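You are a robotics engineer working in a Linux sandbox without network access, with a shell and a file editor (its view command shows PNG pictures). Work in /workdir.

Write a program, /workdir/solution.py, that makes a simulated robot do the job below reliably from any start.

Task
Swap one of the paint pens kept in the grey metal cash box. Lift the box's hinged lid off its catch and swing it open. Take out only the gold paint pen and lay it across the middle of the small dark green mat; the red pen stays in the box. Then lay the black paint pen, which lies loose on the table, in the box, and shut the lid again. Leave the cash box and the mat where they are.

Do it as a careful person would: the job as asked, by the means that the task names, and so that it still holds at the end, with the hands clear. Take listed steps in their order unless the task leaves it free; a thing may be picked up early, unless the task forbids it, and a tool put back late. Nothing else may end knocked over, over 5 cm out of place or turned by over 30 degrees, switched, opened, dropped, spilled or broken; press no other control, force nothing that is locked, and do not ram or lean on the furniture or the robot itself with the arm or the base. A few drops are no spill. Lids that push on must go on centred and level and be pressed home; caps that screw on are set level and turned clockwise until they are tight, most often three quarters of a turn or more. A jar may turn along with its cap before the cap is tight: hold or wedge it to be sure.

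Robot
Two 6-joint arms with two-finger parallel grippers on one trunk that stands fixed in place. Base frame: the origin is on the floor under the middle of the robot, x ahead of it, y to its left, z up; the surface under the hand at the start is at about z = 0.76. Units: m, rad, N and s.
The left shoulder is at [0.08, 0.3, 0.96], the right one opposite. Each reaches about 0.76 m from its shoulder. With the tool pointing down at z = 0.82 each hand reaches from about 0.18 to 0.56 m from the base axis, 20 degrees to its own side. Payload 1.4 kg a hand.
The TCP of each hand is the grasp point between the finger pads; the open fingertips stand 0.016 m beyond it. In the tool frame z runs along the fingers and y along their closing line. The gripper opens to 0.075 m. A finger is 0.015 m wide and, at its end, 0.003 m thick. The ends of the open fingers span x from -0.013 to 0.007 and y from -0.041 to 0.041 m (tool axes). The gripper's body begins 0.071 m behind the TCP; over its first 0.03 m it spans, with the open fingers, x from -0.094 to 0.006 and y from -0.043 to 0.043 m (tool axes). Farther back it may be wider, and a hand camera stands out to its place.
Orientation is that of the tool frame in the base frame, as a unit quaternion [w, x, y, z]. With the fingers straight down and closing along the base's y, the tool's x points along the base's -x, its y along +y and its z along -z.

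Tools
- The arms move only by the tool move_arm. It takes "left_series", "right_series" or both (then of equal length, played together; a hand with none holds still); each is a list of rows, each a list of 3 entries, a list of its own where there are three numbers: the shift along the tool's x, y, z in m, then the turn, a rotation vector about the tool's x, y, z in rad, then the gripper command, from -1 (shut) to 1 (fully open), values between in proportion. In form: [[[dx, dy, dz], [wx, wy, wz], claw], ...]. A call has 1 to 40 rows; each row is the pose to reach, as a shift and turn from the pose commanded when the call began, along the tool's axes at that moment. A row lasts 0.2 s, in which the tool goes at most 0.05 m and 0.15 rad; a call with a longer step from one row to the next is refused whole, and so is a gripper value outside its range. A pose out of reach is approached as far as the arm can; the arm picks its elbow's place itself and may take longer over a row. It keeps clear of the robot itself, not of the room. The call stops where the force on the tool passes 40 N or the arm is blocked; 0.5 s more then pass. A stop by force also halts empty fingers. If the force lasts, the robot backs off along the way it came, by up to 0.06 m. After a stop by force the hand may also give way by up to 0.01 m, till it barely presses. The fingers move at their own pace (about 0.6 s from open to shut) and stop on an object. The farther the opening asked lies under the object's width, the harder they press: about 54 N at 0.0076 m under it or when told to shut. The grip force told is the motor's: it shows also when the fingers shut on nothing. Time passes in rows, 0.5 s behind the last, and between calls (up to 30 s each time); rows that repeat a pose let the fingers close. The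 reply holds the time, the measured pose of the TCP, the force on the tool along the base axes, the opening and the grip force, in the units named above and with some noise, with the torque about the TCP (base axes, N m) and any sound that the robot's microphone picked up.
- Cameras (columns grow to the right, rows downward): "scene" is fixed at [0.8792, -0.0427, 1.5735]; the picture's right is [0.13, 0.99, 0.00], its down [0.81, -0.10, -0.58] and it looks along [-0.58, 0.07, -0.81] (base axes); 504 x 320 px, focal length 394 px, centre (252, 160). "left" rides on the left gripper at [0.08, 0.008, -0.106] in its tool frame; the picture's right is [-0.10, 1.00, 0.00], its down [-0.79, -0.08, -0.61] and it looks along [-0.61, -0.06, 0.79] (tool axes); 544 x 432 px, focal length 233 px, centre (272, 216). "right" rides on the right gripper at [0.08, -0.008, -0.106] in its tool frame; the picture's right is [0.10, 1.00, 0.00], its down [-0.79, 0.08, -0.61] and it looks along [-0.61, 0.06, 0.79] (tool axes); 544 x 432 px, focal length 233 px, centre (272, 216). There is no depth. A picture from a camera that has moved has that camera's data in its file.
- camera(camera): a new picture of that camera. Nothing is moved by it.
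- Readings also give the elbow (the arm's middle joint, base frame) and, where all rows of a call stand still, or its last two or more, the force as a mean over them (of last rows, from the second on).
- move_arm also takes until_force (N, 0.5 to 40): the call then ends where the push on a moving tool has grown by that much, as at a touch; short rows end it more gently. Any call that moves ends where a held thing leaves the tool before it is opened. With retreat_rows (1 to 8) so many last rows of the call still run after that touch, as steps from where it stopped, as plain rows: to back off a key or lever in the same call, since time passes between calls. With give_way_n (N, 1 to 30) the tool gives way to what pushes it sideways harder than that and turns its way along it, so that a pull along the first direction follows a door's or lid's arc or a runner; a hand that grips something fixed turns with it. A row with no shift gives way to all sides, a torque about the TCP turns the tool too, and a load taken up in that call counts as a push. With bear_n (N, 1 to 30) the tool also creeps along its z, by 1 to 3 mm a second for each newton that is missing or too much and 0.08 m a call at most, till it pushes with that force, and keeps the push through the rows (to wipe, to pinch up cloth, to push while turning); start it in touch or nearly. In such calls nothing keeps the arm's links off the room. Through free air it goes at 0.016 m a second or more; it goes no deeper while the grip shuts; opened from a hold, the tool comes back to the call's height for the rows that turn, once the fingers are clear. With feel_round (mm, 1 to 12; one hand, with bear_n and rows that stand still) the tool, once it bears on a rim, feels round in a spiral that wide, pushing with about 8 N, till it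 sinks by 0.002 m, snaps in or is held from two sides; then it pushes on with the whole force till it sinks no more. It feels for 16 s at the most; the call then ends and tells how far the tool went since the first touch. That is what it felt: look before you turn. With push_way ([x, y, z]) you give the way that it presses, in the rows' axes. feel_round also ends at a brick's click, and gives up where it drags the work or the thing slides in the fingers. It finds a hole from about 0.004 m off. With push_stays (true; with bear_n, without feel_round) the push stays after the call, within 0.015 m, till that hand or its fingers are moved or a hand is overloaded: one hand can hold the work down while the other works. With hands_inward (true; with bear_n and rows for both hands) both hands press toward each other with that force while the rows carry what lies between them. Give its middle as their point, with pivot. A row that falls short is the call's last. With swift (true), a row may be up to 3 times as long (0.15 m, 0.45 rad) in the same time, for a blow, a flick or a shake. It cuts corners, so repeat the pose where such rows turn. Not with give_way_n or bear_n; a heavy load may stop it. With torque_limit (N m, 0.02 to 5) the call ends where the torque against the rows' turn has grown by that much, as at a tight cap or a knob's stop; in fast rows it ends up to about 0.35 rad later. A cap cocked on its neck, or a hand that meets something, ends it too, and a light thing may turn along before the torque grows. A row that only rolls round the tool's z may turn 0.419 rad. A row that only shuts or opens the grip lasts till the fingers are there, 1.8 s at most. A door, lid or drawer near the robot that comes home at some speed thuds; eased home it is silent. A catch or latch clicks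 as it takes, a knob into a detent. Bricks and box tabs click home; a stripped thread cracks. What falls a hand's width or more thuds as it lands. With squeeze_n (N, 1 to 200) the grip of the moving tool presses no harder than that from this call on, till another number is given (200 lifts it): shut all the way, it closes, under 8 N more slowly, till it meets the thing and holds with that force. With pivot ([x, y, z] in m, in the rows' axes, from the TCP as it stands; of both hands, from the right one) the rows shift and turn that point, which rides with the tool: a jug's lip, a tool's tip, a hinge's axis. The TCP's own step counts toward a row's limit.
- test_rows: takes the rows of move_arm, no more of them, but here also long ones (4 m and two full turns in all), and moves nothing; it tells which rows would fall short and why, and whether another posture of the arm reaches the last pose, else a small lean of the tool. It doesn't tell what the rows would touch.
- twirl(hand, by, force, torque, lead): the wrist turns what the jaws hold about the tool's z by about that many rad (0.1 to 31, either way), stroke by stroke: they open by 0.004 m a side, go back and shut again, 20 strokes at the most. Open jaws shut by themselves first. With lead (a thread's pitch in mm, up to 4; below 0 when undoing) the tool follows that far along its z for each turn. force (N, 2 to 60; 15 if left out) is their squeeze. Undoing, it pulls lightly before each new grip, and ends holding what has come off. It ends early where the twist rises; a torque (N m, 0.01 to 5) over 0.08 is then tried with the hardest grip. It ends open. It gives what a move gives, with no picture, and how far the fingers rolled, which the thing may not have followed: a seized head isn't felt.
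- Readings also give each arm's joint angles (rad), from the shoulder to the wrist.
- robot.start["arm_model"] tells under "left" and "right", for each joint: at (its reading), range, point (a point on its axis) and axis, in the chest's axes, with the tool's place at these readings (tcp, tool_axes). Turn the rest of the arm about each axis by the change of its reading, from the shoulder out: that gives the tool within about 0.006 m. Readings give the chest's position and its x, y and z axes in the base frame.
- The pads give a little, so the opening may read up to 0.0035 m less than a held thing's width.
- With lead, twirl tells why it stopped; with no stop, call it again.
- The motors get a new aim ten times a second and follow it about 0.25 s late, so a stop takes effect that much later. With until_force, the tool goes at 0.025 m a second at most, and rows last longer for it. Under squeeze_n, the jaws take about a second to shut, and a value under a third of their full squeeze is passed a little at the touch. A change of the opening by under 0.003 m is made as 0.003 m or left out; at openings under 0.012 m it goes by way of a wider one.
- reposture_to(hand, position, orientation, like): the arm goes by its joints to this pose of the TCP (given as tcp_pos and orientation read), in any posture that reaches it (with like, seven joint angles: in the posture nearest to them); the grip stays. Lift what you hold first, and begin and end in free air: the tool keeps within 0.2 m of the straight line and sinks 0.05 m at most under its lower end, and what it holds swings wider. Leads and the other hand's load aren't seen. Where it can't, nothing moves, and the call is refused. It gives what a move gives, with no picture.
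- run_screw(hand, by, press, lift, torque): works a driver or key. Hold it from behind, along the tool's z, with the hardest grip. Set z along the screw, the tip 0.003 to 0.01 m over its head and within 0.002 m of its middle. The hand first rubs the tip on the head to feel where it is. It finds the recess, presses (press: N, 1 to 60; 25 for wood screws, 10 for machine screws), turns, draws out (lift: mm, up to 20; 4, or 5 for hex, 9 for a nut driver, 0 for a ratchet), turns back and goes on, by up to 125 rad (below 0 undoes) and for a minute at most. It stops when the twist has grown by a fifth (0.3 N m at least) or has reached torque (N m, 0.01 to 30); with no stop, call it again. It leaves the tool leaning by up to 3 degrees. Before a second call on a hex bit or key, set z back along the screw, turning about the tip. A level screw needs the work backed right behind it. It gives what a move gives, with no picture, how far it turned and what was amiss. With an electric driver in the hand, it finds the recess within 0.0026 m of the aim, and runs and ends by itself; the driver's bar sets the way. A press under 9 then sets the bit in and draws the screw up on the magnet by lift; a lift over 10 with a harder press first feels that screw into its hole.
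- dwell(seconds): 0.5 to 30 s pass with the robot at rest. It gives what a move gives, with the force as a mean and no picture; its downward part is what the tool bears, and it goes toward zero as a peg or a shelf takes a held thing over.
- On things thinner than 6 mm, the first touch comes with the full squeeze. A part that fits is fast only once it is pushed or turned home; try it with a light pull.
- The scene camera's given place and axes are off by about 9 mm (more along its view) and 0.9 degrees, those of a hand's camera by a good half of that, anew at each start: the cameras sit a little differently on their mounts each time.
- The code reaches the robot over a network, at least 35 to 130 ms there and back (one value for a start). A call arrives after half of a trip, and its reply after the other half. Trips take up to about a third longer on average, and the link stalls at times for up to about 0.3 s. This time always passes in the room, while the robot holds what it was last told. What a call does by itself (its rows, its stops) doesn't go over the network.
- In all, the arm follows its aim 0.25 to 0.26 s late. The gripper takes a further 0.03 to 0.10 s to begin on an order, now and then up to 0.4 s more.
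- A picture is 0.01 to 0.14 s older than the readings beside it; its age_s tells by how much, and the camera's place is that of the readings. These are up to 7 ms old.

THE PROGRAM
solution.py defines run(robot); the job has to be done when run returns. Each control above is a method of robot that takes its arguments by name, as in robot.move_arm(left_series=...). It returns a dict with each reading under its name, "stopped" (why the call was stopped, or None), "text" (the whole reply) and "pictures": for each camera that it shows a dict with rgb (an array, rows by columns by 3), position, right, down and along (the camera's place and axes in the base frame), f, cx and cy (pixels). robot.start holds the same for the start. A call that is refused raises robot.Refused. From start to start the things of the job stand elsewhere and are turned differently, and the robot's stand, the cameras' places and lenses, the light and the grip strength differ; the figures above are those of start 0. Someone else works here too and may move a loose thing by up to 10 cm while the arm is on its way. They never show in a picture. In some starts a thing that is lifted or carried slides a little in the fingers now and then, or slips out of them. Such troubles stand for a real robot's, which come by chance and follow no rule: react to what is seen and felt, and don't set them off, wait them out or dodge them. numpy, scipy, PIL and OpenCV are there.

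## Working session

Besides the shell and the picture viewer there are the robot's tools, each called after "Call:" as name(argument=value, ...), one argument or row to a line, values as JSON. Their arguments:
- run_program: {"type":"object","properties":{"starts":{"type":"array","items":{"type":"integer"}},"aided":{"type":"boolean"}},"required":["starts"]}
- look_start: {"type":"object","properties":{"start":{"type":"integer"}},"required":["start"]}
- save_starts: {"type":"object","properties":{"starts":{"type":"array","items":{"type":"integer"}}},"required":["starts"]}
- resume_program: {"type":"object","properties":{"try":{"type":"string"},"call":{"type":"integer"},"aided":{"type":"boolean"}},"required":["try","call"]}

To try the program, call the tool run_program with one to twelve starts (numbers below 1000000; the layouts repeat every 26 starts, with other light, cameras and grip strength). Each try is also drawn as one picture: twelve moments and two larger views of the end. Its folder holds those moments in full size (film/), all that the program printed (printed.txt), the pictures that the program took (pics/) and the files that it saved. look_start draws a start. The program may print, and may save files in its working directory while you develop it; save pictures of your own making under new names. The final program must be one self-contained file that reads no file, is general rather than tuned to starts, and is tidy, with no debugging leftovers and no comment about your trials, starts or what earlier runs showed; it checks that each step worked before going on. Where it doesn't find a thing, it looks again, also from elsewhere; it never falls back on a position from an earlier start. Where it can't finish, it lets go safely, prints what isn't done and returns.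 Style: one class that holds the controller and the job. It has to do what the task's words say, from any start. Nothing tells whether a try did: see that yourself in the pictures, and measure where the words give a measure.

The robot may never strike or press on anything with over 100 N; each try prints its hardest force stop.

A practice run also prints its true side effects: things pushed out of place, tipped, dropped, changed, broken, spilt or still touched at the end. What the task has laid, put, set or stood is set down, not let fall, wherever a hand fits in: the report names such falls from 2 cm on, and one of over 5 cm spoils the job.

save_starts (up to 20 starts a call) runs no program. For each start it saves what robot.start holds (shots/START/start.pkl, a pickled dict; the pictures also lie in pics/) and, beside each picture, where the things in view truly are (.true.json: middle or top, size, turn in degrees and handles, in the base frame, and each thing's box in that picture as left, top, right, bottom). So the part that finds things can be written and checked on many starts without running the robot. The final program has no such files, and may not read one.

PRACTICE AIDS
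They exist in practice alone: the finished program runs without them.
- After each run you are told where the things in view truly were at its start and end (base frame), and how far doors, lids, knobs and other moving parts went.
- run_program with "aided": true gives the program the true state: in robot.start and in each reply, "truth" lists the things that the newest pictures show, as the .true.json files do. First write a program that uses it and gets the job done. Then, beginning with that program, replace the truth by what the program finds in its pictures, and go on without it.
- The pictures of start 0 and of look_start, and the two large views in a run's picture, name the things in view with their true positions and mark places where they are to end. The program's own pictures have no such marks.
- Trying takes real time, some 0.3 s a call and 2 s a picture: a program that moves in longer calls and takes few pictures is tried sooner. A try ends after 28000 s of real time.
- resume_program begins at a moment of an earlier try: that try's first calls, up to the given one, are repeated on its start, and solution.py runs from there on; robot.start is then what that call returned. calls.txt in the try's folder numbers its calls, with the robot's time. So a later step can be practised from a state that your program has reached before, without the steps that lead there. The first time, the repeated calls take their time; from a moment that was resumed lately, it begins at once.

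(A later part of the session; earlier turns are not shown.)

```bash
mkdir -p /workdir/src; cd /workdir/src; cat > 00_head.py <<'E'
"""Swap the gold paint pen in the cash box for the black one on the table."""
import cv2
import numpy as np
from scipy.optimize import least_squares
from scipy.spatial.transform import Rotation

HANDS = ("left", "right")
JOINTS = [0, 1, 3, 4, 5, 6]                               # the readings that are real joints
STIFFNESS = np.array([80.0, 80, 80, 10, 10, 10])          # N m / rad
FRICTION = np.array([0.4, 1.0, 1.1, 0.13, 0.1, 0.1])      # N m
UP = np.array([0.0, 0.0, 1.0])
DOWN = np.diag([-1.0, 1.0, -1.0])
TIP = np.array([-0.003, 0.0, 0.016])                      # between the fingertips, tool frame
HEEL = np.array([0.004, -0.0375, 0.016])                  # corner of the right hand's lower finger
TABLE = 0.76


def turn(axis, degrees):
    return Rotation.from_euler(axis, degrees, degrees=True).as_matrix()


def rotvec(matrix):
    return Rotation.from_matrix(matrix).as_rotvec()


def rotmat(vector):
    return Rotation.from_rotvec(vector).as_matrix()


def pointing(azimuth, tilt, roll=0.0):
    """Fingers down, tilted toward the azimuth, then rolled about the base's x."""
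    return turn("x", roll) @ turn("z", azimuth) @ turn("y", -tilt) @ DOWN


def placed(point, axes, offset=TIP):
    """The TCP pose that puts a point of the tool at a point of the room."""
    return np.asarray(point, float) - axes @ offset, axes


class Unfinished(Exception):
    """A step that cannot be completed."""


class PenSwap:
    def __init__(self, robot):
        self.robot = robot
        self.now = robot.start
        self.model = robot.start["arm_model"]
        self.aim = {hand: self.pose(hand) for hand in HANDS}
        self.claw = {hand: 1.0 for hand in HANDS}

E
cat > 10_motion.py <<'E'
    # ------------------------------------------------------------------ kinematics

    def pose(self, hand):
        w, x, y, z = self.now[hand + "_orientation"]
        return np.array(self.now[hand + "_tcp_pos"]), Rotation.from_quat([x, y, z, w]).as_matrix()

    def point(self, hand, offset=TIP):
        position, axes = self.pose(hand)
        return position + axes @ offset

    def angles(self, hand):
        return np.array(self.now[hand + "_joint angles"])

    def gap(self, hand):
        return self.now[hand + "_finger_gap"]

    def forward(self, hand, angles):
        """TCP position, tool axes and Jacobian at these joint angles."""
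        arm = self.model[hand]
        axes, shift, lines = np.eye(3), np.zeros(3), []
        for j in JOINTS:
            axis, centre = np.array(arm["axis"][j]), np.array(arm["point"][j])
            axis /= np.linalg.norm(axis)
            lines.append((axes @ axis, axes @ centre + shift))
            step = rotmat(axis * (angles[j] - arm["at"][j]))
            shift, axes = shift + axes @ (centre - step @ centre), axes @ step
        tcp = axes @ arm["tcp"] + shift
        jacobian = np.array([np.r_[np.cross(a, tcp - c), a] for a, c in lines]).T
        return tcp + self.now["chest position"], axes @ np.transpose(arm["tool_axes"]), jacobian

    def inverse(self, hand, pose, seed=None):
        """Joint angles for a pose and their least distance from a limit (-1 if out of reach)."""
        angles = self.angles(hand) if seed is None else np.array(seed, float)
        low, high = np.transpose(self.model[hand]["range"])
        for _ in range(40):
            position, axes, jacobian = self.forward(hand, angles)
            error = np.r_[pose[0] - position, rotvec(pose[1] @ axes.T)]
            if np.abs(error).max() < 2e-4:
                return angles, np.minimum(angles - low, high - angles)[JOINTS].min()
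            step = np.linalg.solve(jacobian.T @ jacobian + 1e-4 * np.eye(6), jacobian.T @ error)
            angles[JOINTS] += step * min(1.0, 0.4 / np.abs(step).max())
            angles = np.clip(angles, low, high)
        return angles, -1.0

    def pushing(self, hand, point, axes, force, offset=TIP):
        """The command under which the soft arm pushes with this force at this point."""
        position = placed(point, axes, offset)[0]
        angles = self.inverse(hand, (position, axes))[0]
        before, before_axes, jacobian = self.forward(hand, angles)
        angles[JOINTS] += jacobian.T @ np.r_[force, np.cross(axes @ offset, force)] / STIFFNESS
        after, after_axes, _ = self.forward(hand, angles)
        return position + after - before, after_axes @ before_axes.T @ axes

    def push_of(self, hand, offset=TIP):
        """The force that the tool exerts, from how far the joints trail their command."""
        (position, axes), (aim, aim_axes) = self.pose(hand), self.aim[hand]
        angles = self.angles(hand)
        here, here_axes, jacobian = self.forward(hand, angles)
        aimed = self.inverse(hand, (here + aim - position, aim_axes @ axes.T @ here_axes))[0]
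        levers = jacobian[:3].T + np.cross(jacobian[3:].T, axes @ offset)
        torques = STIFFNESS * (aimed - angles)[JOINTS]
        return np.linalg.lstsq(levers / FRICTION[:, None], torques / FRICTION, rcond=None)[0]

    # ------------------------------------------------------------------ motion

    def play(self, paths, **options):
        """Run lists of poses; false if the robot stopped or cut the call short."""
        for first in range(0, max(map(len, paths.values())), 40):
            series = {}
            for hand, path in paths.items():
                origin, axes = self.aim[hand]
                series[hand + "_series"] = [
                    [(axes.T @ (p - origin)).tolist(), rotvec(axes.T @ r).tolist(), self.claw[hand]]
                    for p, r in path[first:first + 40]]
            self.now = self.robot.move_arm(**series, **options)
            cut = self.now["stopped"] or any(
                words in self.now["text"] for words in ("out of reach", "would meet"))
            for hand, path in paths.items():
                self.aim[hand] = self.pose(hand) if cut else path[first:first + 40][-1]
            if cut:
                return False
        return True

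    def glide(self, goals, step=0.04, swing=0.13, hold=0, **options):
        """Move the commands of one hand or both along straight lines."""
        moves = {hand: (np.asarray(p) - self.aim[hand][0], rotvec(self.aim[hand][1].T @ r))
                 for hand, (p, r) in goals.items()}
        rows = max(int(max(np.linalg.norm(d) / step, np.linalg.norm(w) / swing)) + 1
                   for d, w in moves.values())
        shares = [(i + 1) / rows for i in range(rows)] + [1.0] * hold
        return self.play({hand: [(self.aim[hand][0] + s * d, self.aim[hand][1] @ rotmat(s * w))
                                 for s in shares] for hand, (d, w) in moves.items()}, **options)

    def travel(self, goals, seeds=None):
        """Move through free air with all joints turning evenly, which keeps them in range."""
        ends = {}
        for hand, goal in goals.items():
            start = self.inverse(hand, self.aim[hand])[0]
            end, margin = self.inverse(hand, goal, (seeds or {}).get(hand, start))
            if margin < 0:
                raise Unfinished(f"a pose is out of the {hand} arm's reach")
            ends[hand] = start, end
        rows = 1
        while True:
            paths = {hand: [self.forward(hand, a + (b - a) * i / rows)[:2] for i in range(rows + 1)]
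                     for hand, (a, b) in ends.items()}
            worst = max(max(np.linalg.norm(q - p) / 0.045, np.linalg.norm(rotvec(r.T @ s)) / 0.14)
                        for path in paths.values() for (p, r), (q, s) in zip(path, path[1:]))
            if worst <= 1:
                return self.play({hand: path[1:] for hand, path in paths.items()})
            rows = max(rows + 1, int(rows * worst))

    def settle(self, goals, tolerance=0.0015, rounds=4, **options):
        """Glide to poses in free air and take up what the joints' friction leaves over."""
        self.glide(goals, **options)
        for _ in range(rounds):
            nudges = {}
            for hand, (goal, goal_axes) in goals.items():
                (position, axes), (aim, aim_axes) = self.pose(hand), self.aim[hand]
                if tolerance < np.linalg.norm(goal - position) < 0.025:
                    nudges[hand] = (aim + 0.8 * (goal - position),
                                    rotmat(0.8 * rotvec(goal_axes @ axes.T)) @ aim_axes)
            if not nudges:
                break
            self.glide(nudges)

    def set_gap(self, hand, gap, **options):
        self.claw[hand] = float(np.clip(gap / 0.0375 - 1, -1, 1))
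        self.play({hand: [self.aim[hand]] * 3}, **options)

    def picture(self, camera):
        return self.robot.camera(camera=camera)["pictures"][camera]

E
cat > 30_catch.py <<'E'
    # ------------------------------------------------------------------ the catch

    def on_box(self, x, y, z):
        """A point given in the box's frame: x along it, y from the lock to the hinge, z up."""
        return self.box_centre + self.box_axes @ [x, y, z]

    def in_box(self, point):
        return self.box_axes.T @ (point - self.box_centre)

    def blade(self, roll):
        """Right hand nearly level, facing the lock, one edge of its lower finger raised by roll."""
        roll, pitch, skew = np.radians([roll, 10 + roll / 20, 9])
        edge = np.array([np.sqrt(np.cos(roll) ** 2 - np.sin(skew) ** 2), -np.sin(skew), np.sin(roll)])
        azimuth = np.arctan2(edge[1], edge[0]) + np.arccos(np.tan(pitch) * edge[2] / np.hypot(*edge[:2]))
        along = np.cos(pitch) * np.array([np.cos(azimuth), np.sin(azimuth), -np.tan(pitch)])
        return self.box_axes @ np.array([-edge, np.cross(along, -edge), along]).T

    def clamp(self, squeeze, lift, roll):
        """Hold the box between the left fingers behind it and the right finger at its lock."""
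        backing = self.box_axes @ pointing(90, -50)
        self.glide({"right": self.pushing("right", self.on_box(*self.front), self.blade(roll),
                                          self.box_axes @ [0, squeeze, lift], HEEL),
                    "left": self.pushing("left", self.on_box(*self.rear), backing,
                                         self.box_axes @ [0, -squeeze, -0.3 * squeeze])},
                   step=0.012, swing=0.06)
        front, rear = self.in_box(self.point("right", HEEL)), self.in_box(self.point("left"))
        self.note(f"clamp {squeeze:.1f} {lift} {roll}")
        return front, rear

    def close_in(self):
        """Bring both hands up to the box's long walls, the right finger under the lid's lip."""
        backing = self.box_axes @ pointing(90, -50)

        def both(clearance, height):
            return {"right": placed(self.on_box(-0.008, -0.084 - clearance, height), self.blade(0), HEEL),
                    "left": placed(self.on_box(-0.008, 0.084 + clearance, height), backing)}

        self.travel(both(0.06, 0.10), {"right": [0.2, 0.8, 0, 1.9, -0.5, 0.5, 0.8],
                                       "left": [0, 1, 0, 1.4, 1, 0.7, 1.4]})
        self.glide(both(0.04, 0.042))
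        self.settle(both(0.02, 0.042), 0.003)
        self.front, self.rear = np.array([-0.008, -0.104, 0.042]), np.array([-0.008, 0.104, 0.042])
        for squeeze in (2.8, 5.0):
            for _ in range(10):
                front, rear = self.clamp(squeeze, 0, 0)
                moved = max(front[1] - self.front[1], self.rear[1] - rear[1])
                self.front[1], self.rear[1] = front[1], rear[1]
                if moved < 0.001:
                    break

    def seat_finger(self):
        """Slide the right finger up the wall until the lip stops it."""
        for _ in range(8):
            front, _ = self.clamp(1.5, 4.3, 0)
            risen, self.front[2] = front[2] - self.front[2], front[2]
            if risen < 0.001:
                break

    def lever_catch(self, squeeze):
        """Roll the finger between wall and lip; true if the lid has come off its catch."""
        self.seat_finger()
        anchors = self.front.copy(), self.rear.copy()
        for share in (0.5, 1.0):
            front, rear = self.clamp(share * squeeze, 3, 0)
            flex = (front[1] - self.front[1] + self.rear[1] - rear[1]) / 2
            self.front[1] += flex
            self.rear[1] -= flex
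        seat = front[2]
        for roll, share in ((10, 1.0), (20, 1.0), (26, 0.85), (32, 0.7), (38, 0.6)):
            front, _ = self.clamp(share * squeeze, 3 if roll < 24 else 2.5, roll)
            if front[2] < seat - 0.003 or front[2] > seat + 0.008:
                break
        self.front, self.rear = anchors
        if front[2] > seat - 0.003:
            for load in (0.4 * squeeze, 2.0):
                front, _ = self.clamp(load, 4.3, roll)
            for _ in range(4):
                self.front[2] = front[2]
                front, _ = self.clamp(2.0, 4.3, roll)
                if front[2] > seat + 0.022:
                    return True
        else:
            self.clamp(2.0, 0, roll)
        self.front[2] = seat - 0.008
        self.clamp(1.0, 0, roll)
        self.clamp(1.5, 0, 0)
        return False

E
cat > dev.py <<'E'

import pickle, base64
np.set_printoptions(precision=4, suppress=True, linewidth=170)
class Dev(PenSwap):
    def __init__(self, robot, state=None):
        if state:
            self.__dict__.update(pickle.loads(base64.b64decode(state))); self.robot=robot; self.now={**self.now,**robot.start}
        else:
            super().__init__(robot); self.calls=0; self.seen={}
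        self.states={}; self.remember(robot.start)
    def remember(self,r):
        t=r.get('truth') or []
        if isinstance(t,dict): t=t['things']
        self.last=[x for x in t if 'centre' in x]
    def truth(self,name): return [x for x in self.last if x['name']==name]
    def save(self):
        d={k:v for k,v in self.__dict__.items() if k not in('robot','states')}; d['now']={k:v for k,v in self.now.items() if k not in('pictures',)}
        self.states[self.now['clock']]=pickle.dumps(d); pickle.dump(self.states,open('states.pkl','wb'))
    def play(self,paths,**o):
        ok=super().play(paths,**o); self.remember(self.now); self.save()
        extra=[l for l in self.now['text'].split('\n') if not l.startswith(('clock','left_','right_','chest','left joints','right joints'))]
        if extra: print('   ',self.now['clock'],[e[:150] for e in extra])
        return ok
    def picture(self,cam):
        r=self.robot.camera(camera=cam); self.remember(r); pic=r['pictures'][cam]; self.calls+=1
        d={k:v for k,v in {**self.now,**r}.items() if k!='pictures'}; d['pic']=dict(pic); d['box']=(getattr(self,'box_centre',None),getattr(self,'box_axes',None))
        pickle.dump(d,open(f'{self.calls:02d}_{cam}.pkl','wb')); return pic
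    def state(self):
        l=self.truth('cash box lid'); b=self.truth('cash box')
        if not(l and b): return ''
        return f"lid {l[0]['now']} box {((np.array(b[0]['centre'][:2])-self.box_centre[:2])*1000).round(0)} {b[0]['yaw']} {b[0]['tilt']}"
    def note(self,tag):
        print(f"{self.now['clock']:.1f}",tag,'R',(self.in_box(self.point('right',HEEL))*1000).round(1),self.push_of('right',HEEL).round(1),'L',(self.in_box(self.point('left'))*1000).round(0),self.state())
    def true_box(self):
        b=self.truth('cash box')[0]; self.box_centre=np.r_[b['centre'][:2],TABLE]; self.box_axes=turn('z',b['yaw'])
E
cat > t1.py <<'E'
def run(robot):
    c=Dev(robot); c.true_box(); c.close_in(); c.picture('scene')
    for n in (14,19,24):
        ok=c.lever_catch(n); res=f'RESULT {n} {ok} '+c.state(); print(res)
        if ok: break
    print('\n'*1400+res)
E
cat > mk.sh <<'E'
#!/bin/bash
cd /workdir/src; cat [0-9][0-9]_*.py dev.py "$@" > ../solution.py; python -m py_compile ../solution.py
E
chmod +x mk.sh; ./mk.sh t1.py
```

```text
(no output)
```

Call:
run_program(
  starts=[10,3,5,8],
  aided=true,
)

```text
start 10: the program ran to its end; ended at 67 s after 62 calls; force stops 0; side effects: cash box is still touched; picture: runs/031_start10/film.png
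truly, at the start (base frame, m): cash box lid middle [0.47, 0.048, 0.836], turned to -0.0 degrees (shut 0.0, open 105.0); small craft mat middle [0.414, -0.207, 0.761], turned -32.0 degrees; paint pen middle [0.336, -0.13, 0.766], turned -90.0 degrees; paint pen cap middle [0.283, -0.131, 0.766], turned -90.0 degrees; tape backing middle [0.574, -0.186, 0.76], its own corners [[0.61, -0.166, 0.76], [0.536, -0.17, 0.76], [0.538, -0.206, 0.76], [0.613, -0.202, 0.76]], 100% lying open; tape backing middle [0.627, -0.293, 0.76], its own corners [[0.63, -0.266, 0.76], [0.603, -0.28, 0.76], [0.624, -0.319, 0.76], [0.651, -0.305, 0.76]], 100% lying open; 50 dollar hang tag middle [0.402, 0.537, 0.76], turned -177.0 degrees; 35 dollar hang tag middle [0.345, 0.537, 0.76], turned 180.0 degrees; cash box middle [0.47, 0.05, 0.786], turned 0.0 degrees; packed bath pouf middle [0.646, 0.467, 0.815], turned -86.0 degrees; fern gift bow middle [0.653, 0.441, 0.986], turned -88.0 degrees; fern gift bag middle [0.686, 0.451, 0.861]; bottle cap middle [0.694, 0.484, 0.914], turned -83.0 degrees; shower gel bottle middle [0.694, 0.484, 0.837], turned -83.0 degrees; cellophane sleeve middle [0.724, -0.212, 0.76], its own corners [[0.84, -0.197, 0.76], [0.672, -0.108, 0.76], [0.608, -0.227, 0.76], [0.776, -0.316, 0.76]], 100% lying open; tape roll middle [0.661, -0.08, 0.769], turned -90.0 degrees
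truly, at the end (base frame, m): cash box lid middle [0.469, 0.051, 0.836], turned to -0.0 degrees (shut 0.0, open 105.0); small craft mat middle [0.414, -0.207, 0.761], turned -32.0 degrees; paint pen middle [0.336, -0.13, 0.766], turned -90.0 degrees; cash box middle [0.469, 0.053, 0.786], turned -3.0 degrees; tape backing middle [0.574, -0.186, 0.76], its own corners [[0.61, -0.166, 0.76], [0.536, -0.17, 0.76], [0.538, -0.206, 0.76], [0.613, -0.202, 0.76]], 100% lying open; tape roll middle [0.661, -0.08, 0.769], turned -90.0 degrees; paint pen cap middle [0.283, -0.131, 0.766], turned -90.0 degrees; 25 dollar price card middle [0.7, -0.023, 0.761], its own corners [[0.693, 0.027, 0.76], [0.66, -0.055, 0.76], [0.707, -0.074, 0.76], [0.741, 0.008, 0.76]], 100% lying open; 35 dollar price card middle [0.705, -0.028, 0.762], its own corners [[0.693, 0.021, 0.761], [0.669, -0.064, 0.761], [0.718, -0.078, 0.76], [0.742, 0.007, 0.761]], 100% lying open; 50 dollar price card middle [0.71, -0.034, 0.762], its own corners [[0.694, 0.015, 0.762], [0.676, -0.072, 0.761], [0.726, -0.082, 0.76], [0.744, 0.005, 0.761]], 100% lying open; leaflet middle [0.726, -0.196, 0.761], its own corners [[0.816, -0.177, 0.76], [0.678, -0.118, 0.76], [0.637, -0.215, 0.76], [0.774, -0.274, 0.76]], 100% lying open; leaflet middle [0.728, -0.2, 0.762], its own corners [[0.819, -0.189, 0.761], [0.687, -0.118, 0.761], [0.637, -0.211, 0.761], [0.769, -0.282, 0.761]], 100% lying open; curling ribbon coil middle [0.776, 0.007, 0.779]; cellophane sleeve middle [0.724, -0.212, 0.76], its own corners [[0.84, -0.197, 0.76], [0.672, -0.108, 0.76], [0.608, -0.227, 0.76], [0.776, -0.316, 0.76]], 100% lying open; body mist bottle middle [0.7, 0.409, 0.855], turned -85.0 degrees; packed bath pouf middle [0.646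, 0.467, 0.815], turned -86.0 degrees
truly, parts that move: cash box lid turns from 0 (shut) to 105 (open) degrees: -0 at the start, -0 to 0.2 on the way, -0 at the end
[-12.  92.  30.] lid -0.0 box [2. 3.] -3.0 0
55.6 clamp 24.0 3 0 R [-13.1 -76.9  54.7] [ 0. 22.  3.] L [-17.  90.  21.] lid -0.0 box [2. 3.] -3.0 0
57.0 clamp 24.0 3 10 R [-13.4 -76.   55.2] [ 0.9 24.   2.5] L [-17.  90.  19.] lid -0.0 box [2. 4.] -3.0 0
58.4 clamp 24.0 3 20 R [-14.  -75.4  55.3] [ 1.1 24.5  2.1] L [-17.  90.  19.] lid 0.2 box [1. 4.] -3.0 0
59.3 clamp 20.4 2.5 26 R [-13.9 -75.9  52.9] [ 1.1 20.7  2.3] L [-16.  91.  18.] lid 0.1 box [0. 4.] -3.0 0
60.3 clamp 16.8 2.5 32 R [-13.8 -75.8  51.9] [ 1.3 17.4  1.5] L [-16.  91.  18.] lid 0.1 box [0. 4.] -3.0 0
61.2 clamp 14.4 2.5 38 R [-13.1 -75.7  50. ] [ 1.  14.3  2.6] L [-16.  92.  18.] lid 0.0 box [0. 4.] -3.0 0
62.8 clamp 2.0 0 38 R [-12.4 -80.5  48.1] [-0.3 -0.   1.3] L [-12.  94.  28.] lid -0.0 box [-1.  3.] -3.0 0
63.6 clamp 1.0 0 38 R [-12.2 -80.7  47.2] [ 0.  -0.5  1.2] L [-12.  94.  30.] lid -0.0 box [-1.  3.] -3.0 0
66.5 clamp 1.5 0 0 R [ -9.7 -81.9  46.1] [-0.3 -0.1  1.7] L [-11.  94.  31.] lid -0.0 box [-1.  3.] -3.0 0
RESULT 24 False lid -0.0 box [-1.  3.] -3.0 0























































































































































































































































































































































































































































































































































































































































































































































































































































































































































































































































































































































































































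
































































































































































































































RESULT 24 False lid -0.0 box [-1.  3.] -3.0 0

start 3: the program ran to its end; ended at 56 s after 49 calls; force stops 0; side effects: cash box is still touched; picture: runs/031_start3/film.png
truly, at the start (base frame, m): cash box lid middle [0.47, 0.098, 0.836], turned to -0.0 degrees (shut 0.0, open 105.0); small craft mat middle [0.392, -0.227, 0.761], turned 138.0 degrees; paint pen middle [0.336, -0.08, 0.766], turned -90.0 degrees; cash box middle [0.47, 0.1, 0.786], turned 0.0 degrees; tape backing middle [0.627, -0.243, 0.76], its own corners [[0.63, -0.216, 0.76], [0.603, -0.23, 0.76], [0.624, -0.269, 0.76], [0.651, -0.255, 0.76]], 100% lying open; tape backing middle [0.574, -0.136, 0.76], its own corners [[0.61, -0.116, 0.76], [0.536, -0.12, 0.76], [0.538, -0.156, 0.76], [0.613, -0.152, 0.76]], 100% lying open; paint pen cap middle [0.283, -0.081, 0.766], turned -90.0 degrees; ribbon offcut middle [0.64, -0.367, 0.762]; 50 dollar hang tag middle [0.402, 0.587, 0.76], turned -177.0 degrees; 35 dollar hang tag middle [0.345, 0.587, 0.76], turned 180.0 degrees; 25 dollar hang tag middle [0.288, 0.587, 0.76], turned 177.0 degrees; paper scrap middle [0.633, -0.502, 0.761], its own corners [[0.679, -0.466, 0.76], [0.574, -0.5, 0.76], [0.586, -0.538, 0.76], [0.691, -0.504, 0.76]], 100% lying open; packed bath pouf middle [0.646, 0.517, 0.815], turned -86.0 degrees; fern gift bow middle [0.653, 0.491, 0.986], turned -88.0 degrees; body mist bottle middle [0.7, 0.459, 0.855], turned -85.0 degrees; water glass middle [0.3, -0.633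, 0.813], turned -90.0 degrees
truly, at the end (base frame, m): cash box lid middle [0.47, 0.099, 0.836], turned to -0.0 degrees (shut 0.0, open 105.0); small craft mat middle [0.392, -0.227, 0.761], turned 138.0 degrees; paint pen middle [0.336, -0.08, 0.766], turned -90.0 degrees; cash box middle [0.47, 0.101, 0.786], turned -1.0 degrees; tape backing middle [0.574, -0.136, 0.76], its own corners [[0.61, -0.116, 0.76], [0.536, -0.12, 0.76], [0.538, -0.156, 0.76], [0.613, -0.152, 0.76]], 100% lying open; paint pen cap middle [0.283, -0.081, 0.766], turned -90.0 degrees; tape roll middle [0.661, -0.03, 0.769], turned -90.0 degrees; 25 dollar price card middle [0.7, 0.027, 0.761], its own corners [[0.693, 0.077, 0.76], [0.66, -0.005, 0.76], [0.707, -0.024, 0.76], [0.741, 0.058, 0.76]], 100% lying open; 35 dollar price card middle [0.705, 0.022, 0.762], its own corners [[0.693, 0.071, 0.761], [0.669, -0.014, 0.761], [0.718, -0.028, 0.76], [0.742, 0.057, 0.761]], 100% lying open; 50 dollar price card middle [0.71, 0.016, 0.762], its own corners [[0.694, 0.065, 0.762], [0.676, -0.022, 0.761], [0.726, -0.032, 0.76], [0.744, 0.055, 0.761]], 100% lying open; tape backing middle [0.627, -0.243, 0.76], its own corners [[0.63, -0.216, 0.76], [0.603, -0.23, 0.76], [0.624, -0.269, 0.76], [0.651, -0.255, 0.76]], 100% lying open; leaflet middle [0.726, -0.146, 0.761], its own corners [[0.816, -0.127, 0.76], [0.678, -0.068, 0.76], [0.637, -0.165, 0.76], [0.774, -0.224, 0.76]], 100% lying open; leaflet middle [0.728, -0.15, 0.762], its own corners [[0.819, -0.139, 0.761], [0.687, -0.068, 0.761], [0.637, -0.161, 0.761], [0.769, -0.232, 0.761]], 100% lying open; cellophane sleeve middle [0.724, -0.162, 0.76], its own corners [[0.84, -0.147, 0.76], [0.672, -0.058, 0.76], [0.608, -0.177,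 0.76], [0.776, -0.266, 0.76]], 100% lying open; curling ribbon coil middle [0.776, 0.057, 0.779]; body mist bottle middle [0.7, 0.459, 0.855], turned -85.0 degrees
truly, parts that move: cash box lid turns from 0 (shut) to 105 (open) degrees: -0 at the start, -0 to 2.7 on the way, -0 at the end
1. ] [-0.2 22.7  2. ] L [-20.  85.  19.] lid -0.0 box [-1.  1.] -1.0 0
48.1 clamp 24.0 3 10 R [-11.  -76.6  66.2] [ 0.3 23.4  0. ] L [-20.  85.  16.] lid -0.0 box [0. 3.] 0.0 6
49.5 clamp 9.6 4.3 10 R [-10.3 -79.6  61.4] [0.6 8.4 2. ] L [-21.  88.  16.] lid 0.0 box [0. 4.] -1.0 4
50.5 clamp 2.0 4.3 10 R [ -9.8 -83.9  52.6] [0.4 1.4 4.6] L [-15.  90.  27.] lid 0.0 box [0. 2.] -1.0 1
51.4 clamp 2.0 4.3 10 R [ -9.9 -84.3  51.8] [0.3 1.4 4.6] L [-15.  89.  28.] lid 0.1 box [0. 2.] -1.0 1
52.2 clamp 2.0 4.3 10 R [ -9.9 -84.3  51.7] [0.3 1.4 4.6] L [-15.  89.  28.] lid 0.1 box [0. 2.] -1.0 1
53.1 clamp 2.0 4.3 10 R [ -9.9 -84.4  51.6] [0.4 1.4 4.8] L [-15.  89.  28.] lid 0.1 box [0. 2.] -1.0 1
53.9 clamp 2.0 4.3 10 R [ -9.9 -84.3  51.3] [0.4 1.4 4.8] L [-15.  89.  28.] lid 0.1 box [0. 2.] -1.0 1
55.2 clamp 1.0 0 10 R [ -9.4 -85.8  47.8] [ 0.4  1.2 -0.5] L [-12.  89.  31.] lid -0.0 box [0. 1.] -1.0 0
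56.4 clamp 1.5 0 0 R [ -8.  -86.2  47.2] [-0.2  1.4 -0.3] L [-13.  89.  31.] lid -0.0 box [0. 1.] -1.0 0
RESULT 24 False lid -0.0 box [0. 1.] -1.0 0
























































































































































































































































































































































































































































































































































































































































































































































































































































































































































































































































































































































































































































































































































































































































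RESULT 24 False lid -0.0 box [0. 1.] -1.0 0

start 5: the program ran to its end; ended at 47 s after 45 calls; force stops 0; side effects: cash box is still touched; cash box lid is still touched; picture: runs/031_start5/film.png
truly, at the start (base frame, m): cash box lid middle [0.52, 0.098, 0.836], turned to -0.0 degrees (shut 0.0, open 105.0); small craft mat middle [0.488, -0.258, 0.761], turned 159.0 degrees; paint pen middle [0.386, -0.08, 0.766], turned -90.0 degrees; paint pen cap middle [0.333, -0.081, 0.766], turned -90.0 degrees; cash box middle [0.52, 0.1, 0.786], turned 0.0 degrees; tape backing middle [0.624, -0.136, 0.76], its own corners [[0.66, -0.116, 0.76], [0.586, -0.12, 0.76], [0.588, -0.156, 0.76], [0.663, -0.152, 0.76]], 100% lying open; tape backing middle [0.677, -0.243, 0.76], its own corners [[0.68, -0.216, 0.76], [0.653, -0.23, 0.76], [0.674, -0.269, 0.76], [0.701, -0.255, 0.76]], 100% lying open; 35 dollar hang tag middle [0.395, 0.587, 0.76], turned 180.0 degrees; 50 dollar hang tag middle [0.452, 0.587, 0.76], turned -177.0 degrees; ribbon offcut middle [0.69, -0.367, 0.762]; water glass middle [0.35, -0.633, 0.813], turned -90.0 degrees; paper scrap middle [0.683, -0.502, 0.761], its own corners [[0.729, -0.466, 0.76], [0.624, -0.5, 0.76], [0.636, -0.538, 0.76], [0.741, -0.504, 0.76]], 100% lying open; packed bath pouf middle [0.696, 0.517, 0.815], turned -86.0 degrees; body mist bottle middle [0.75, 0.459, 0.855], turned -85.0 degrees; fern gift bag middle [0.736, 0.501, 0.861]; soap box middle [0.715, -0.556, 0.79], turned -164.0 degrees
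truly, at the end (base frame, m): cash box lid middle [0.521, 0.105, 0.85], turned to 8.8 degrees (shut 0.0, open 105.0); small craft mat middle [0.488, -0.258, 0.761], turned 159.0 degrees; paint pen middle [0.386, -0.08, 0.766], turned -90.0 degrees; cash box middle [0.521, 0.103, 0.786], turned 0.0 degrees; tape backing middle [0.624, -0.136, 0.76], its own corners [[0.66, -0.116, 0.76], [0.586, -0.12, 0.76], [0.588, -0.156, 0.76], [0.663, -0.152, 0.76]], 100% lying open; tape roll middle [0.711, -0.03, 0.769], turned -90.0 degrees; 25 dollar price card middle [0.75, 0.027, 0.761], its own corners [[0.743, 0.077, 0.76], [0.71, -0.005, 0.76], [0.757, -0.024, 0.76], [0.791, 0.058, 0.76]], 100% lying open; 35 dollar price card middle [0.755, 0.022, 0.762], its own corners [[0.743, 0.071, 0.761], [0.719, -0.014, 0.761], [0.768, -0.028, 0.76], [0.792, 0.057, 0.761]], 100% lying open; curling ribbon middle [0.785, 0.135, 0.763]; 50 dollar price card middle [0.76, 0.016, 0.762], its own corners [[0.744, 0.065, 0.762], [0.726, -0.022, 0.761], [0.776, -0.032, 0.76], [0.794, 0.055, 0.761]], 100% lying open; tape backing middle [0.677, -0.243, 0.76], its own corners [[0.68, -0.216, 0.76], [0.653, -0.23, 0.76], [0.674, -0.269, 0.76], [0.701, -0.255, 0.76]], 100% lying open; leaflet middle [0.776, -0.146, 0.761], its own corners [[0.866, -0.127, 0.76], [0.728, -0.068, 0.76], [0.687, -0.165, 0.76], [0.824, -0.224, 0.76]], 100% lying open; curling ribbon coil middle [0.826, 0.057, 0.779]; leaflet middle [0.778, -0.15, 0.762], its own corners [[0.869, -0.139, 0.761], [0.737, -0.068, 0.761], [0.687, -0.161, 0.761], [0.819, -0.232, 0.761]], 100% lying open; cellophane sleeve middle [0.774, -0.162, 0.76], its own corners [[0.89, -0.147, 0.76], [0.722, -0.058, 0.76], [0.658, -0.177, 0.76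], [0.826, -0.266, 0.76]], 100% lying open; body mist bottle middle [0.75, 0.459, 0.855], turned -85.0 degrees
truly, parts that move: cash box lid turns from 0 (shut) to 105 (open) degrees: -0 at the start, -0 to 8.8 on the way, 8.8 at the end
-68.9  56.7] [-0.2 17.5  2.6] L [-17.  82.  23.] lid 0.0 box [1. 2.] 0.0 0
39.2 clamp 19.0 3 10 R [ -9.6 -68.3  58.4] [ 0.4 19.1  2. ] L [-16.  82.  23.] lid 0.1 box [1. 2.] 0.0 0
40.5 clamp 19.0 3 20 R [ -9.4 -68.5  60.1] [ 0.7 19.5  1.9] L [-17.  82.  23.] lid 0.7 box [1. 2.] 0.0 0
41.5 clamp 16.1 2.5 26 R [ -9.3 -69.   60.1] [ 1.4 17.8  1. ] L [-17.  83.  22.] lid 1.1 box [1. 2.] 0.0 0
42.5 clamp 13.3 2.5 32 R [ -8.8 -69.5  61.8] [ 1.6 15.4  0.3] L [-15.  84.  21.] lid 1.7 box [1. 3.] 0.0 0
43.5 clamp 11.4 2.5 38 R [ -8.4 -70.   62.2] [ 2.7 14.9 -0. ] L [-15.  85.  21.] lid 2.1 box [1. 3.] 0.0 0
44.5 clamp 7.6 4.3 38 R [ -7.5 -71.6  62.9] [1.7 9.2 2.2] L [-15.  86.  21.] lid 2.1 box [1. 3.] 0.0 0
45.5 clamp 2.0 4.3 38 R [ -6.2 -73.2  63.3] [1.1 3.3 2.1] L [-15.  88.  24.] lid 2.4 box [1. 3.] 0.0 0
46.2 clamp 2.0 4.3 38 R [ -5.2 -72.2  71.4] [0.9 3.  2. ] L [-15.  88.  25.] lid 5.3 box [1. 3.] 0.0 0
47.0 clamp 2.0 4.3 38 R [ -4.6 -70.6  82.4] [0.4 2.2 1.9] L [-14.  88.  25.] lid 8.8 box [1. 3.] 0.0 0
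RESULT 19 True lid 8.8 box [1. 3.] 0.0 0
























































































































































































































































































































































































































































































































































































































































































































































































































































































































































































































































































































































































































































































































































































































































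RESULT 19 True lid 8.8 box [1. 3.] 0.0 0

start 8: the program ran to its end; ended at 44 s after 43 calls; force stops 0; side effects: cash box is still touched; cash box lid is still touched; picture: runs/031_start8/film.png
truly, at the start (base frame, m): cash box lid middle [0.47, 0.098, 0.836], turned to -0.0 degrees (shut 0.0, open 105.0); small craft mat middle [0.474, -0.069, 0.761], turned -46.0 degrees; paint pen middle [0.336, -0.08, 0.766], turned -90.0 degrees; cash box middle [0.47, 0.1, 0.786], turned 0.0 degrees; tape backing middle [0.627, -0.243, 0.76], its own corners [[0.63, -0.216, 0.76], [0.603, -0.23, 0.76], [0.624, -0.269, 0.76], [0.651, -0.255, 0.76]], 100% lying open; tape backing middle [0.574, -0.136, 0.76], its own corners [[0.61, -0.116, 0.76], [0.536, -0.12, 0.76], [0.538, -0.156, 0.76], [0.613, -0.152, 0.76]], 100% lying open; paint pen cap middle [0.283, -0.081, 0.766], turned -90.0 degrees; ribbon offcut middle [0.64, -0.367, 0.762]; 50 dollar hang tag middle [0.402, 0.587, 0.76], turned -177.0 degrees; 35 dollar hang tag middle [0.345, 0.587, 0.76], turned 180.0 degrees; paper scrap middle [0.633, -0.502, 0.761], its own corners [[0.679, -0.466, 0.76], [0.574, -0.5, 0.76], [0.586, -0.538, 0.76], [0.691, -0.504, 0.76]], 100% lying open; packed bath pouf middle [0.646, 0.517, 0.815], turned -86.0 degrees; 25 dollar hang tag middle [0.288, 0.587, 0.76], turned 177.0 degrees; fern gift bow middle [0.653, 0.491, 0.986], turned -88.0 degrees; body mist bottle middle [0.7, 0.459, 0.855], turned -85.0 degrees; fern gift bag middle [0.686, 0.501, 0.861]
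truly, at the end (base frame, m): cash box lid middle [0.47, 0.107, 0.854], turned to 11.9 degrees (shut 0.0, open 105.0); small craft mat middle [0.474, -0.069, 0.761], turned -46.0 degrees; cash box middle [0.47, 0.103, 0.786], turned -3.0 degrees; tape backing middle [0.574, -0.136, 0.76], its own corners [[0.61, -0.116, 0.76], [0.536, -0.12, 0.76], [0.538, -0.156, 0.76], [0.613, -0.152, 0.76]], 100% lying open; tape roll middle [0.661, -0.03, 0.769], turned -90.0 degrees; curling ribbon coil middle [0.732, 0.138, 0.772]; 25 dollar price card middle [0.7, 0.027, 0.761], its own corners [[0.693, 0.077, 0.76], [0.66, -0.005, 0.76], [0.707, -0.024, 0.76], [0.741, 0.058, 0.76]], 100% lying open; curling ribbon middle [0.735, 0.135, 0.763]; 35 dollar price card middle [0.705, 0.022, 0.762], its own corners [[0.693, 0.071, 0.761], [0.669, -0.014, 0.761], [0.718, -0.028, 0.76], [0.742, 0.057, 0.761]], 100% lying open; 50 dollar price card middle [0.71, 0.016, 0.762], its own corners [[0.694, 0.065, 0.762], [0.676, -0.022, 0.761], [0.726, -0.032, 0.76], [0.744, 0.055, 0.761]], 100% lying open; tape backing middle [0.627, -0.243, 0.76], its own corners [[0.63, -0.216, 0.76], [0.603, -0.23, 0.76], [0.624, -0.269, 0.76], [0.651, -0.255, 0.76]], 100% lying open; curling ribbon coil middle [0.776, 0.057, 0.779]; leaflet middle [0.726, -0.146, 0.761], its own corners [[0.816, -0.127, 0.76], [0.678, -0.068, 0.76], [0.637, -0.165, 0.76], [0.774, -0.224, 0.76]], 100% lying open; body mist bottle middle [0.7, 0.459, 0.855], turned -85.0 degrees; leaflet middle [0.728, -0.15, 0.762], its own corners [[0.819, -0.139, 0.761], [0.687, -0.068, 0.761], [0.637, -0.161, 0.761], [0.769, -0.232, 0.761]], 100% lying open; cellophane sleeve middle [0.724, -0.162, 0.76], its own corners [[0.84, -0.147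, 0.76], [0.672, -0.058, 0.76], [0.608, -0.177, 0.76], [0.776, -0.266, 0.76]], 100% lying open
truly, parts that move: cash box lid turns from 0 (shut) to 105 (open) degrees: -0 at the start, -0 to 11.9 on the way, 11.9 at the end
.1  7.7  1.8] L [-11.  91.  32.] lid 0.0 box [1. 3.] -3.0 0
35.3 clamp 19.0 3 0 R [-12.6 -75.4  55. ] [-0.3 16.8  2.1] L [-15.  88.  24.] lid 0.0 box [1. 3.] -3.0 0
36.7 clamp 19.0 3 10 R [-13.8 -74.7  55.2] [ 0.7 19.   2.1] L [-14.  89.  21.] lid 0.2 box [1. 4.] -3.0 0
38.0 clamp 19.0 3 20 R [-14.5 -73.5  55.9] [ 1.2 19.4  1.7] L [-14.  89.  20.] lid 1.0 box [0. 5.] -3.0 0
39.0 clamp 16.1 2.5 26 R [-14.6 -73.7  56.4] [ 1.3 16.7  1.4] L [-14.  90.  19.] lid 1.6 box [0. 5.] -3.0 0
39.9 clamp 13.3 2.5 32 R [-13.8 -74.   56.3] [ 1.8 14.8  0.7] L [-14.  91.  19.] lid 2.0 box [0. 5.] -3.0 0
40.9 clamp 11.4 2.5 38 R [-13.8 -73.9  56.7] [ 2.4 13.6  0.6] L [-13.  92.  20.] lid 2.5 box [0. 5.] -3.0 0
41.8 clamp 7.6 4.3 38 R [-12.1 -71.5  65.1] [0.9 6.1 2.7] L [-14.  92.  22.] lid 6.3 box [0. 4.] -3.0 0
42.8 clamp 2.0 4.3 38 R [ -9.9 -72.2  67.2] [1.  1.  1.7] L [-12.  93.  28.] lid 7.6 box [0. 3.] -3.0 0
43.7 clamp 2.0 4.3 38 R [ -8.6 -71.4  81.3] [0.7 0.5 1.5] L [-12.  92.  29.] lid 11.9 box [0. 3.] -3.0 0
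RESULT 19 True lid 11.9 box [0. 3.] -3.0 0
























































































































































































































































































































































































































































































































































































































































































































































































































































































































































































































































































































































































































































































































































































































































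RESULT 19 True lid 11.9 box [0. 3.] -3.0 0
```

```bash
cd /workdir; grep -v '^$' runs/031_start10/printed.txt | cut -c1-130 | head -42; echo; grep -v '^$' runs/031_start3/printed.txt | cut -c1-130 | sed -n 8,36p
```

```text
6.5 clamp 2.8 0 0 R [-11.6 -99.4  42.6] [0.  0.5 0.3] L [-11. 100.  39.] lid -0.0 box [0. 0.] 0.0 0
7.3 clamp 2.8 0 0 R [-12.6 -95.4  43.5] [0.7 1.3 0.8] L [-11.  95.  39.] lid -0.0 box [0. 0.] 0.0 0
8.1 clamp 2.8 0 0 R [-13.2 -91.2  44. ] [0.7 1.2 0.8] L [-11.  93.  38.] lid -0.0 box [0. 0.] 0.0 0
8.8 clamp 2.8 0 0 R [-12.8 -86.7  45.5] [0.5 1.  0.3] L [-11.  93.  37.] lid -0.0 box [0. 0.] 0.0 0
9.7 clamp 2.8 0 0 R [-12.7 -84.4  45.7] [0.8 2.2 0.2] L [-11.  93.  37.] lid -0.0 box [0. 0.] 0.0 0
10.4 clamp 2.8 0 0 R [-12.8 -84.2  46.2] [1.1 3.4 0.1] L [-11.  93.  37.] lid -0.0 box [0. 0.] 0.0 0
11.2 clamp 5.0 0 0 R [-13.  -83.9  46.1] [1.  5.5 0.1] L [-13.  92.  36.] lid -0.0 box [0. 0.] 0.0 0
12.2 clamp 1.5 4.3 0 R [-11.9 -84.4  47.7] [1.  2.5 3.4] L [-10.  93.  36.] lid -0.0 box [0. 0.] 0.0 0
13.0 clamp 1.5 4.3 0 R [-11.6 -84.1  48.4] [0.8 2.3 3.5] L [-10.  93.  36.] lid -0.0 box [0. 0.] 0.0 0
13.9 clamp 7.0 3 0 R [-12.4 -83.2  48.2] [0.8 7.4 2.3] L [-11.  91.  35.] lid -0.0 box [0. 0.] 0.0 0
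14.9 clamp 14.0 3 0 R [-14.6 -79.8  48.6] [ 0.7 13.1  2.8] L [-13.  91.  30.] lid -0.0 box [3. 2.] -3.0 0
16.3 clamp 14.0 3 10 R [-14.7 -78.4  49.3] [ 1.5 14.4  2.5] L [-13.  91.  28.] lid -0.0 box [3. 2.] -3.0 0
17.6 clamp 14.0 3 20 R [-14.8 -77.9  49.5] [ 1.3 14.3  2.2] L [-13.  91.  27.] lid -0.0 box [3. 3.] -3.0 0
18.6 clamp 11.9 2.5 26 R [-14.8 -78.   49.5] [ 1.3 12.5  0.8] L [-13.  91.  27.] lid -0.0 box [3. 3.] -3.0 0
19.6 clamp 9.8 2.5 32 R [-14.5 -78.3  49.4] [ 2.1 11.3  1.1] L [-12.  92.  27.] lid -0.0 box [3. 3.] -3.0 0
20.5 clamp 8.4 2.5 38 R [-14.4 -78.   49. ] [ 2.2 10.   0.9] L [-13.  92.  27.] lid 0.0 box [3. 3.] -3.0 0
21.5 clamp 5.6 4.3 38 R [-13.7 -78.9  49.1] [1.5 5.6 3.3] L [-14.  93.  28.] lid 0.0 box [3. 3.] -3.0 0
22.4 clamp 2.0 4.3 38 R [-12.5 -80.3  49. ] [1.4 2.3 3.4] L [-10.  94.  31.] lid 0.0 box [3. 3.] -3.0 0
23.2 clamp 2.0 4.3 38 R [-12.6 -80.2  49.2] [1.4 2.2 3.5] L [-10.  94.  31.] lid 0.0 box [3. 3.] -3.0 0
24.0 clamp 2.0 4.3 38 R [-12.6 -80.2  49.2] [1.3 2.1 3.4] L [-10.  94.  31.] lid 0.0 box [3. 3.] -3.0 0
24.7 clamp 2.0 4.3 38 R [-12.6 -80.2  49.2] [1.3 2.1 3.4] L [-10.  94.  31.] lid 0.0 box [3. 3.] -3.0 0
25.5 clamp 2.0 4.3 38 R [-12.6 -80.2  49.2] [1.3 2.1 3.4] L [-10.  94.  31.] lid 0.0 box [3. 3.] -3.0 0
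26.6 clamp 1.0 0 38 R [-11.3 -81.3  43.3] [ 0.7  0.8 -0.4] L [-11.  94.  31.] lid -0.0 box [3. 3.] -3.0 0
29.6 clamp 1.5 0 0 R [ -8.6 -81.6  41.1] [-0.3 -0.1  1.2] L [-11.  94.  32.] lid -0.0 box [3. 3.] -3.0 0
RESULT 14 False lid -0.0 box [3. 3.] -3.0 0
30.6 clamp 1.5 4.3 0 R [ -9.8 -81.4  46.2] [0.3 0.8 3.6] L [-11.  94.  32.] lid -0.0 box [3. 3.] -3.0 0
31.3 clamp 1.5 4.3 0 R [ -9.9 -81.2  47.9] [0.2 0.6 3.6] L [-11.  94.  32.] lid -0.0 box [3. 3.] -3.0 0
32.1 clamp 1.5 4.3 0 R [ -9.8 -81.4  48.8] [0.2 0.7 3.6] L [-11.  94.  32.] lid -0.0 box [3. 3.] -3.0 0
33.1 clamp 9.5 3 0 R [-10.8 -79.8  49. ] [0.1 7.9 2.5] L [-13.  92.  31.] lid -0.0 box [3. 3.] -3.0 0
34.4 clamp 19.0 3 0 R [-12.6 -78.   49.5] [ 0.3 17.6  2.9] L [-18.  90.  23.] lid -0.0 box [3. 3.] -3.0 0
35.7 clamp 19.0 3 10 R [-12.7 -77.1  49.5] [ 0.9 18.9  2.7] L [-17.  90.  21.] lid -0.0 box [3. 3.] -3.0 0
37.1 clamp 19.0 3 20 R [-12.7 -76.8  50. ] [ 1.1 19.5  2.2] L [-17.  90.  21.] lid -0.0 box [3. 3.] -3.0 0
38.1 clamp 16.1 2.5 26 R [-12.8 -76.8  50.1] [ 1.4 16.9  1.6] L [-17.  91.  20.] lid -0.0 box [3. 3.] -3.0 0
39.0 clamp 13.3 2.5 32 R [-12.3 -76.9  50.2] [ 1.5 14.3  1.1] L [-16.  91.  20.] lid -0.0 box [3. 4.] -3.0 0
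40.1 clamp 11.4 2.5 38 R [-12.1 -76.8  49.4] [ 1.6 12.4  1.2] L [-16.  92.  21.] lid 0.0 box [3. 3.] -3.0 0
41.0 clamp 7.6 4.3 38 R [-11.3 -78.1  49.7] [0.3 6.  3.9] L [-16.  93.  22.] lid 0.0 box [3. 3.] -3.0 0
42.1 clamp 2.0 4.3 38 R [-10.6 -80.3  49.4] [0.  0.8 3.9] L [-14.  94.  27.] lid 0.0 box [2. 3.] -3.0 0
42.9 clamp 2.0 4.3 38 R [-10.6 -80.2  49.5] [-0.1  0.7  3.9] L [-14.  94.  27.] lid 0.0 box [2. 3.] -3.0 0
43.6 clamp 2.0 4.3 38 R [-10.7 -80.2  49.5] [-0.1  0.6  3.9] L [-14.  94.  28.] lid 0.0 box [2. 3.] -3.0 0
44.4 clamp 2.0 4.3 38 R [-10.7 -80.2  49.5] [-0.1  0.6  3.9] L [-13.  94.  28.] lid 0.0 box [2. 3.] -3.0 0
45.1 clamp 2.0 4.3 38 R [-10.7 -80.2  49.5] [-0.1  0.6  3.9] L [-13.  94.  28.] lid 0.0 box [2. 3.] -3.0 0
46.3 clamp 1.0 0 38 R [-10.5 -82.4  44.7] [ 0.7  1.2 -0.1] L [-12.  94.  30.] lid -0.0 box [2. 3.] -3.0 0

13.2 clamp 1.5 4.3 0 R [-11.5 -86.5  47.5] [0.9 2.5 3.4] L [-12.  88.  35.] lid -0.0 box [0. 0.] 0.0 0
14.0 clamp 1.5 4.3 0 R [-11.3 -86.5  48. ] [0.7 2.2 3.3] L [-12.  88.  35.] lid -0.0 box [0. 0.] 0.0 0
15.3 clamp 7.0 3 0 R [-11.8 -85.8  48.3] [0.6 7.4 2.1] L [-12.  87.  32.] lid -0.0 box [0. 0.] 0.0 0
16.3 clamp 14.0 3 0 R [-12.8 -83.9  48.8] [ 0.2 13.4  1.8] L [-15.  86.  30.] lid -0.0 box [0. 0.] 0.0 0
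17.8 clamp 14.0 3 10 R [-13.2 -82.4  48.9] [ 1.1 14.7  1.9] L [-15.  87.  26.] lid -0.0 box [0. 2.] 0.0 0
19.2 clamp 14.0 3 20 R [-13.7 -81.9  47.3] [ 1.3 14.8  2.3] L [-15.  87.  25.] lid 0.1 box [1. 2.] 0.0 0
20.5 clamp 11.9 2.5 26 R [-13.4 -81.5  44.8] [ 0.8 11.7  2.4] L [-16.  88.  23.] lid 0.0 box [1. 2.] 0.0 0
21.9 clamp 2.0 0 26 R [-12.3 -84.1  43. ] [0.3 1.  1. ] L [-14.  90.  28.] lid -0.0 box [1. 2.] 0.0 0
22.8 clamp 1.0 0 26 R [-11.4 -84.3  42.6] [0.6 0.6 1. ] L [-13.  91.  31.] lid -0.0 box [1. 2.] 0.0 0
25.0 clamp 1.5 0 0 R [ -8.9 -84.7  43.6] [-0.4  0.3 -0.1] L [-12.  90.  32.] lid -0.0 box [1. 2.] 0.0 0
RESULT 14 False lid -0.0 box [1. 2.] 0.0 0
26.0 clamp 1.5 4.3 0 R [ -9.4 -84.7  47.3] [-0.   1.   2.9] L [-12.  90.  32.] lid -0.0 box [1. 2.] 0.0 0
26.9 clamp 1.5 4.3 0 R [ -9.5 -84.5  48.9] [-0.1  0.8  3. ] L [-12.  90.  32.] lid -0.0 box [1. 2.] 0.0 0
27.7 clamp 1.5 4.3 0 R [ -9.3 -84.5  51.4] [0.1 1.  3. ] L [-12.  90.  32.] lid 0.0 box [1. 2.] 0.0 0
28.6 clamp 1.5 4.3 0 R [ -9.3 -84.6  51.6] [0.1 1.  3.3] L [-12.  90.  32.] lid 0.0 box [1. 2.] 0.0 0
29.6 clamp 9.5 3 0 R [-10.6 -83.3  51.3] [-0.2  8.2  1.5] L [-13.  88.  30.] lid 0.0 box [1. 2.] 0.0 0
30.8 clamp 19.0 3 0 R [-11.7 -81.7  52.4] [-0.2 17.4  2. ] L [-17.  87.  23.] lid 0.0 box [1. 2.] 0.0 0
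32.3 clamp 19.0 3 10 R [-12.7 -80.3  52.2] [ 0.7 18.9  1.7] L [-19.  87.  20.] lid 0.5 box [0. 3.] -1.0 0
33.7 clamp 19.0 3 20 R [-13.1 -78.5  55.4] [ 0.6 18.3  2. ] L [-19.  87.  18.] lid 1.3 box [0. 4.] -1.0 1
34.8 clamp 16.1 2.5 26 R [-13.1 -79.5  51.3] [ 1.  16.2  2.1] L [-19.  88.  17.] lid 1.8 box [0. 3.] -1.0 0
35.8 clamp 13.3 2.5 32 R [-12.9 -79.5  50.2] [ 0.9 13.2  1.7] L [-18.  88.  18.] lid 2.3 box [1. 3.] -1.0 0
36.9 clamp 11.4 2.5 38 R [-13.  -79.3  49.3] [ 1.2 11.6  1.9] L [-17.  88.  19.] lid 2.7 box [0. 3.] -1.0 0
38.3 clamp 2.0 0 38 R [-14.5 -86.3  40.6] [0.4 1.4 2. ] L [-16.  88.  27.] lid -0.0 box [-1.  0.] -1.0 0
39.1 clamp 1.0 0 38 R [-13.3 -87.4  40.1] [0.8 1.5 1.4] L [-14.  88.  28.] lid -0.0 box [-1.  0.] -1.0 0
42.2 clamp 1.5 0 0 R [ -9.1 -86.   46.3] [ 0.   1.3 -0.1] L [-13.  88.  30.] lid -0.0 box [-1.  1.] -1.0 0
RESULT 19 False lid -0.0 box [-1.  1.] -1.0 0
43.2 clamp 1.5 4.3 0 R [ -9.3 -86.1  49.2] [0.5 2.  3.6] L [-13.  89.  30.] lid -0.0 box [-1.  1.] -1.0 0
44.1 clamp 1.5 4.3 0 R [ -9.2 -86.   49.6] [0.3 1.8 3.4] L [-13.  89.  30.] lid -0.0 box [-1.  1.] -1.0 0
45.4 clamp 12.0 3 0 R [-10.7 -84.3  49.8] [ 0.2 11.4  2.4] L [-15.  87.  28.] lid -0.0 box [-1.  1.] -1.0 0
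```

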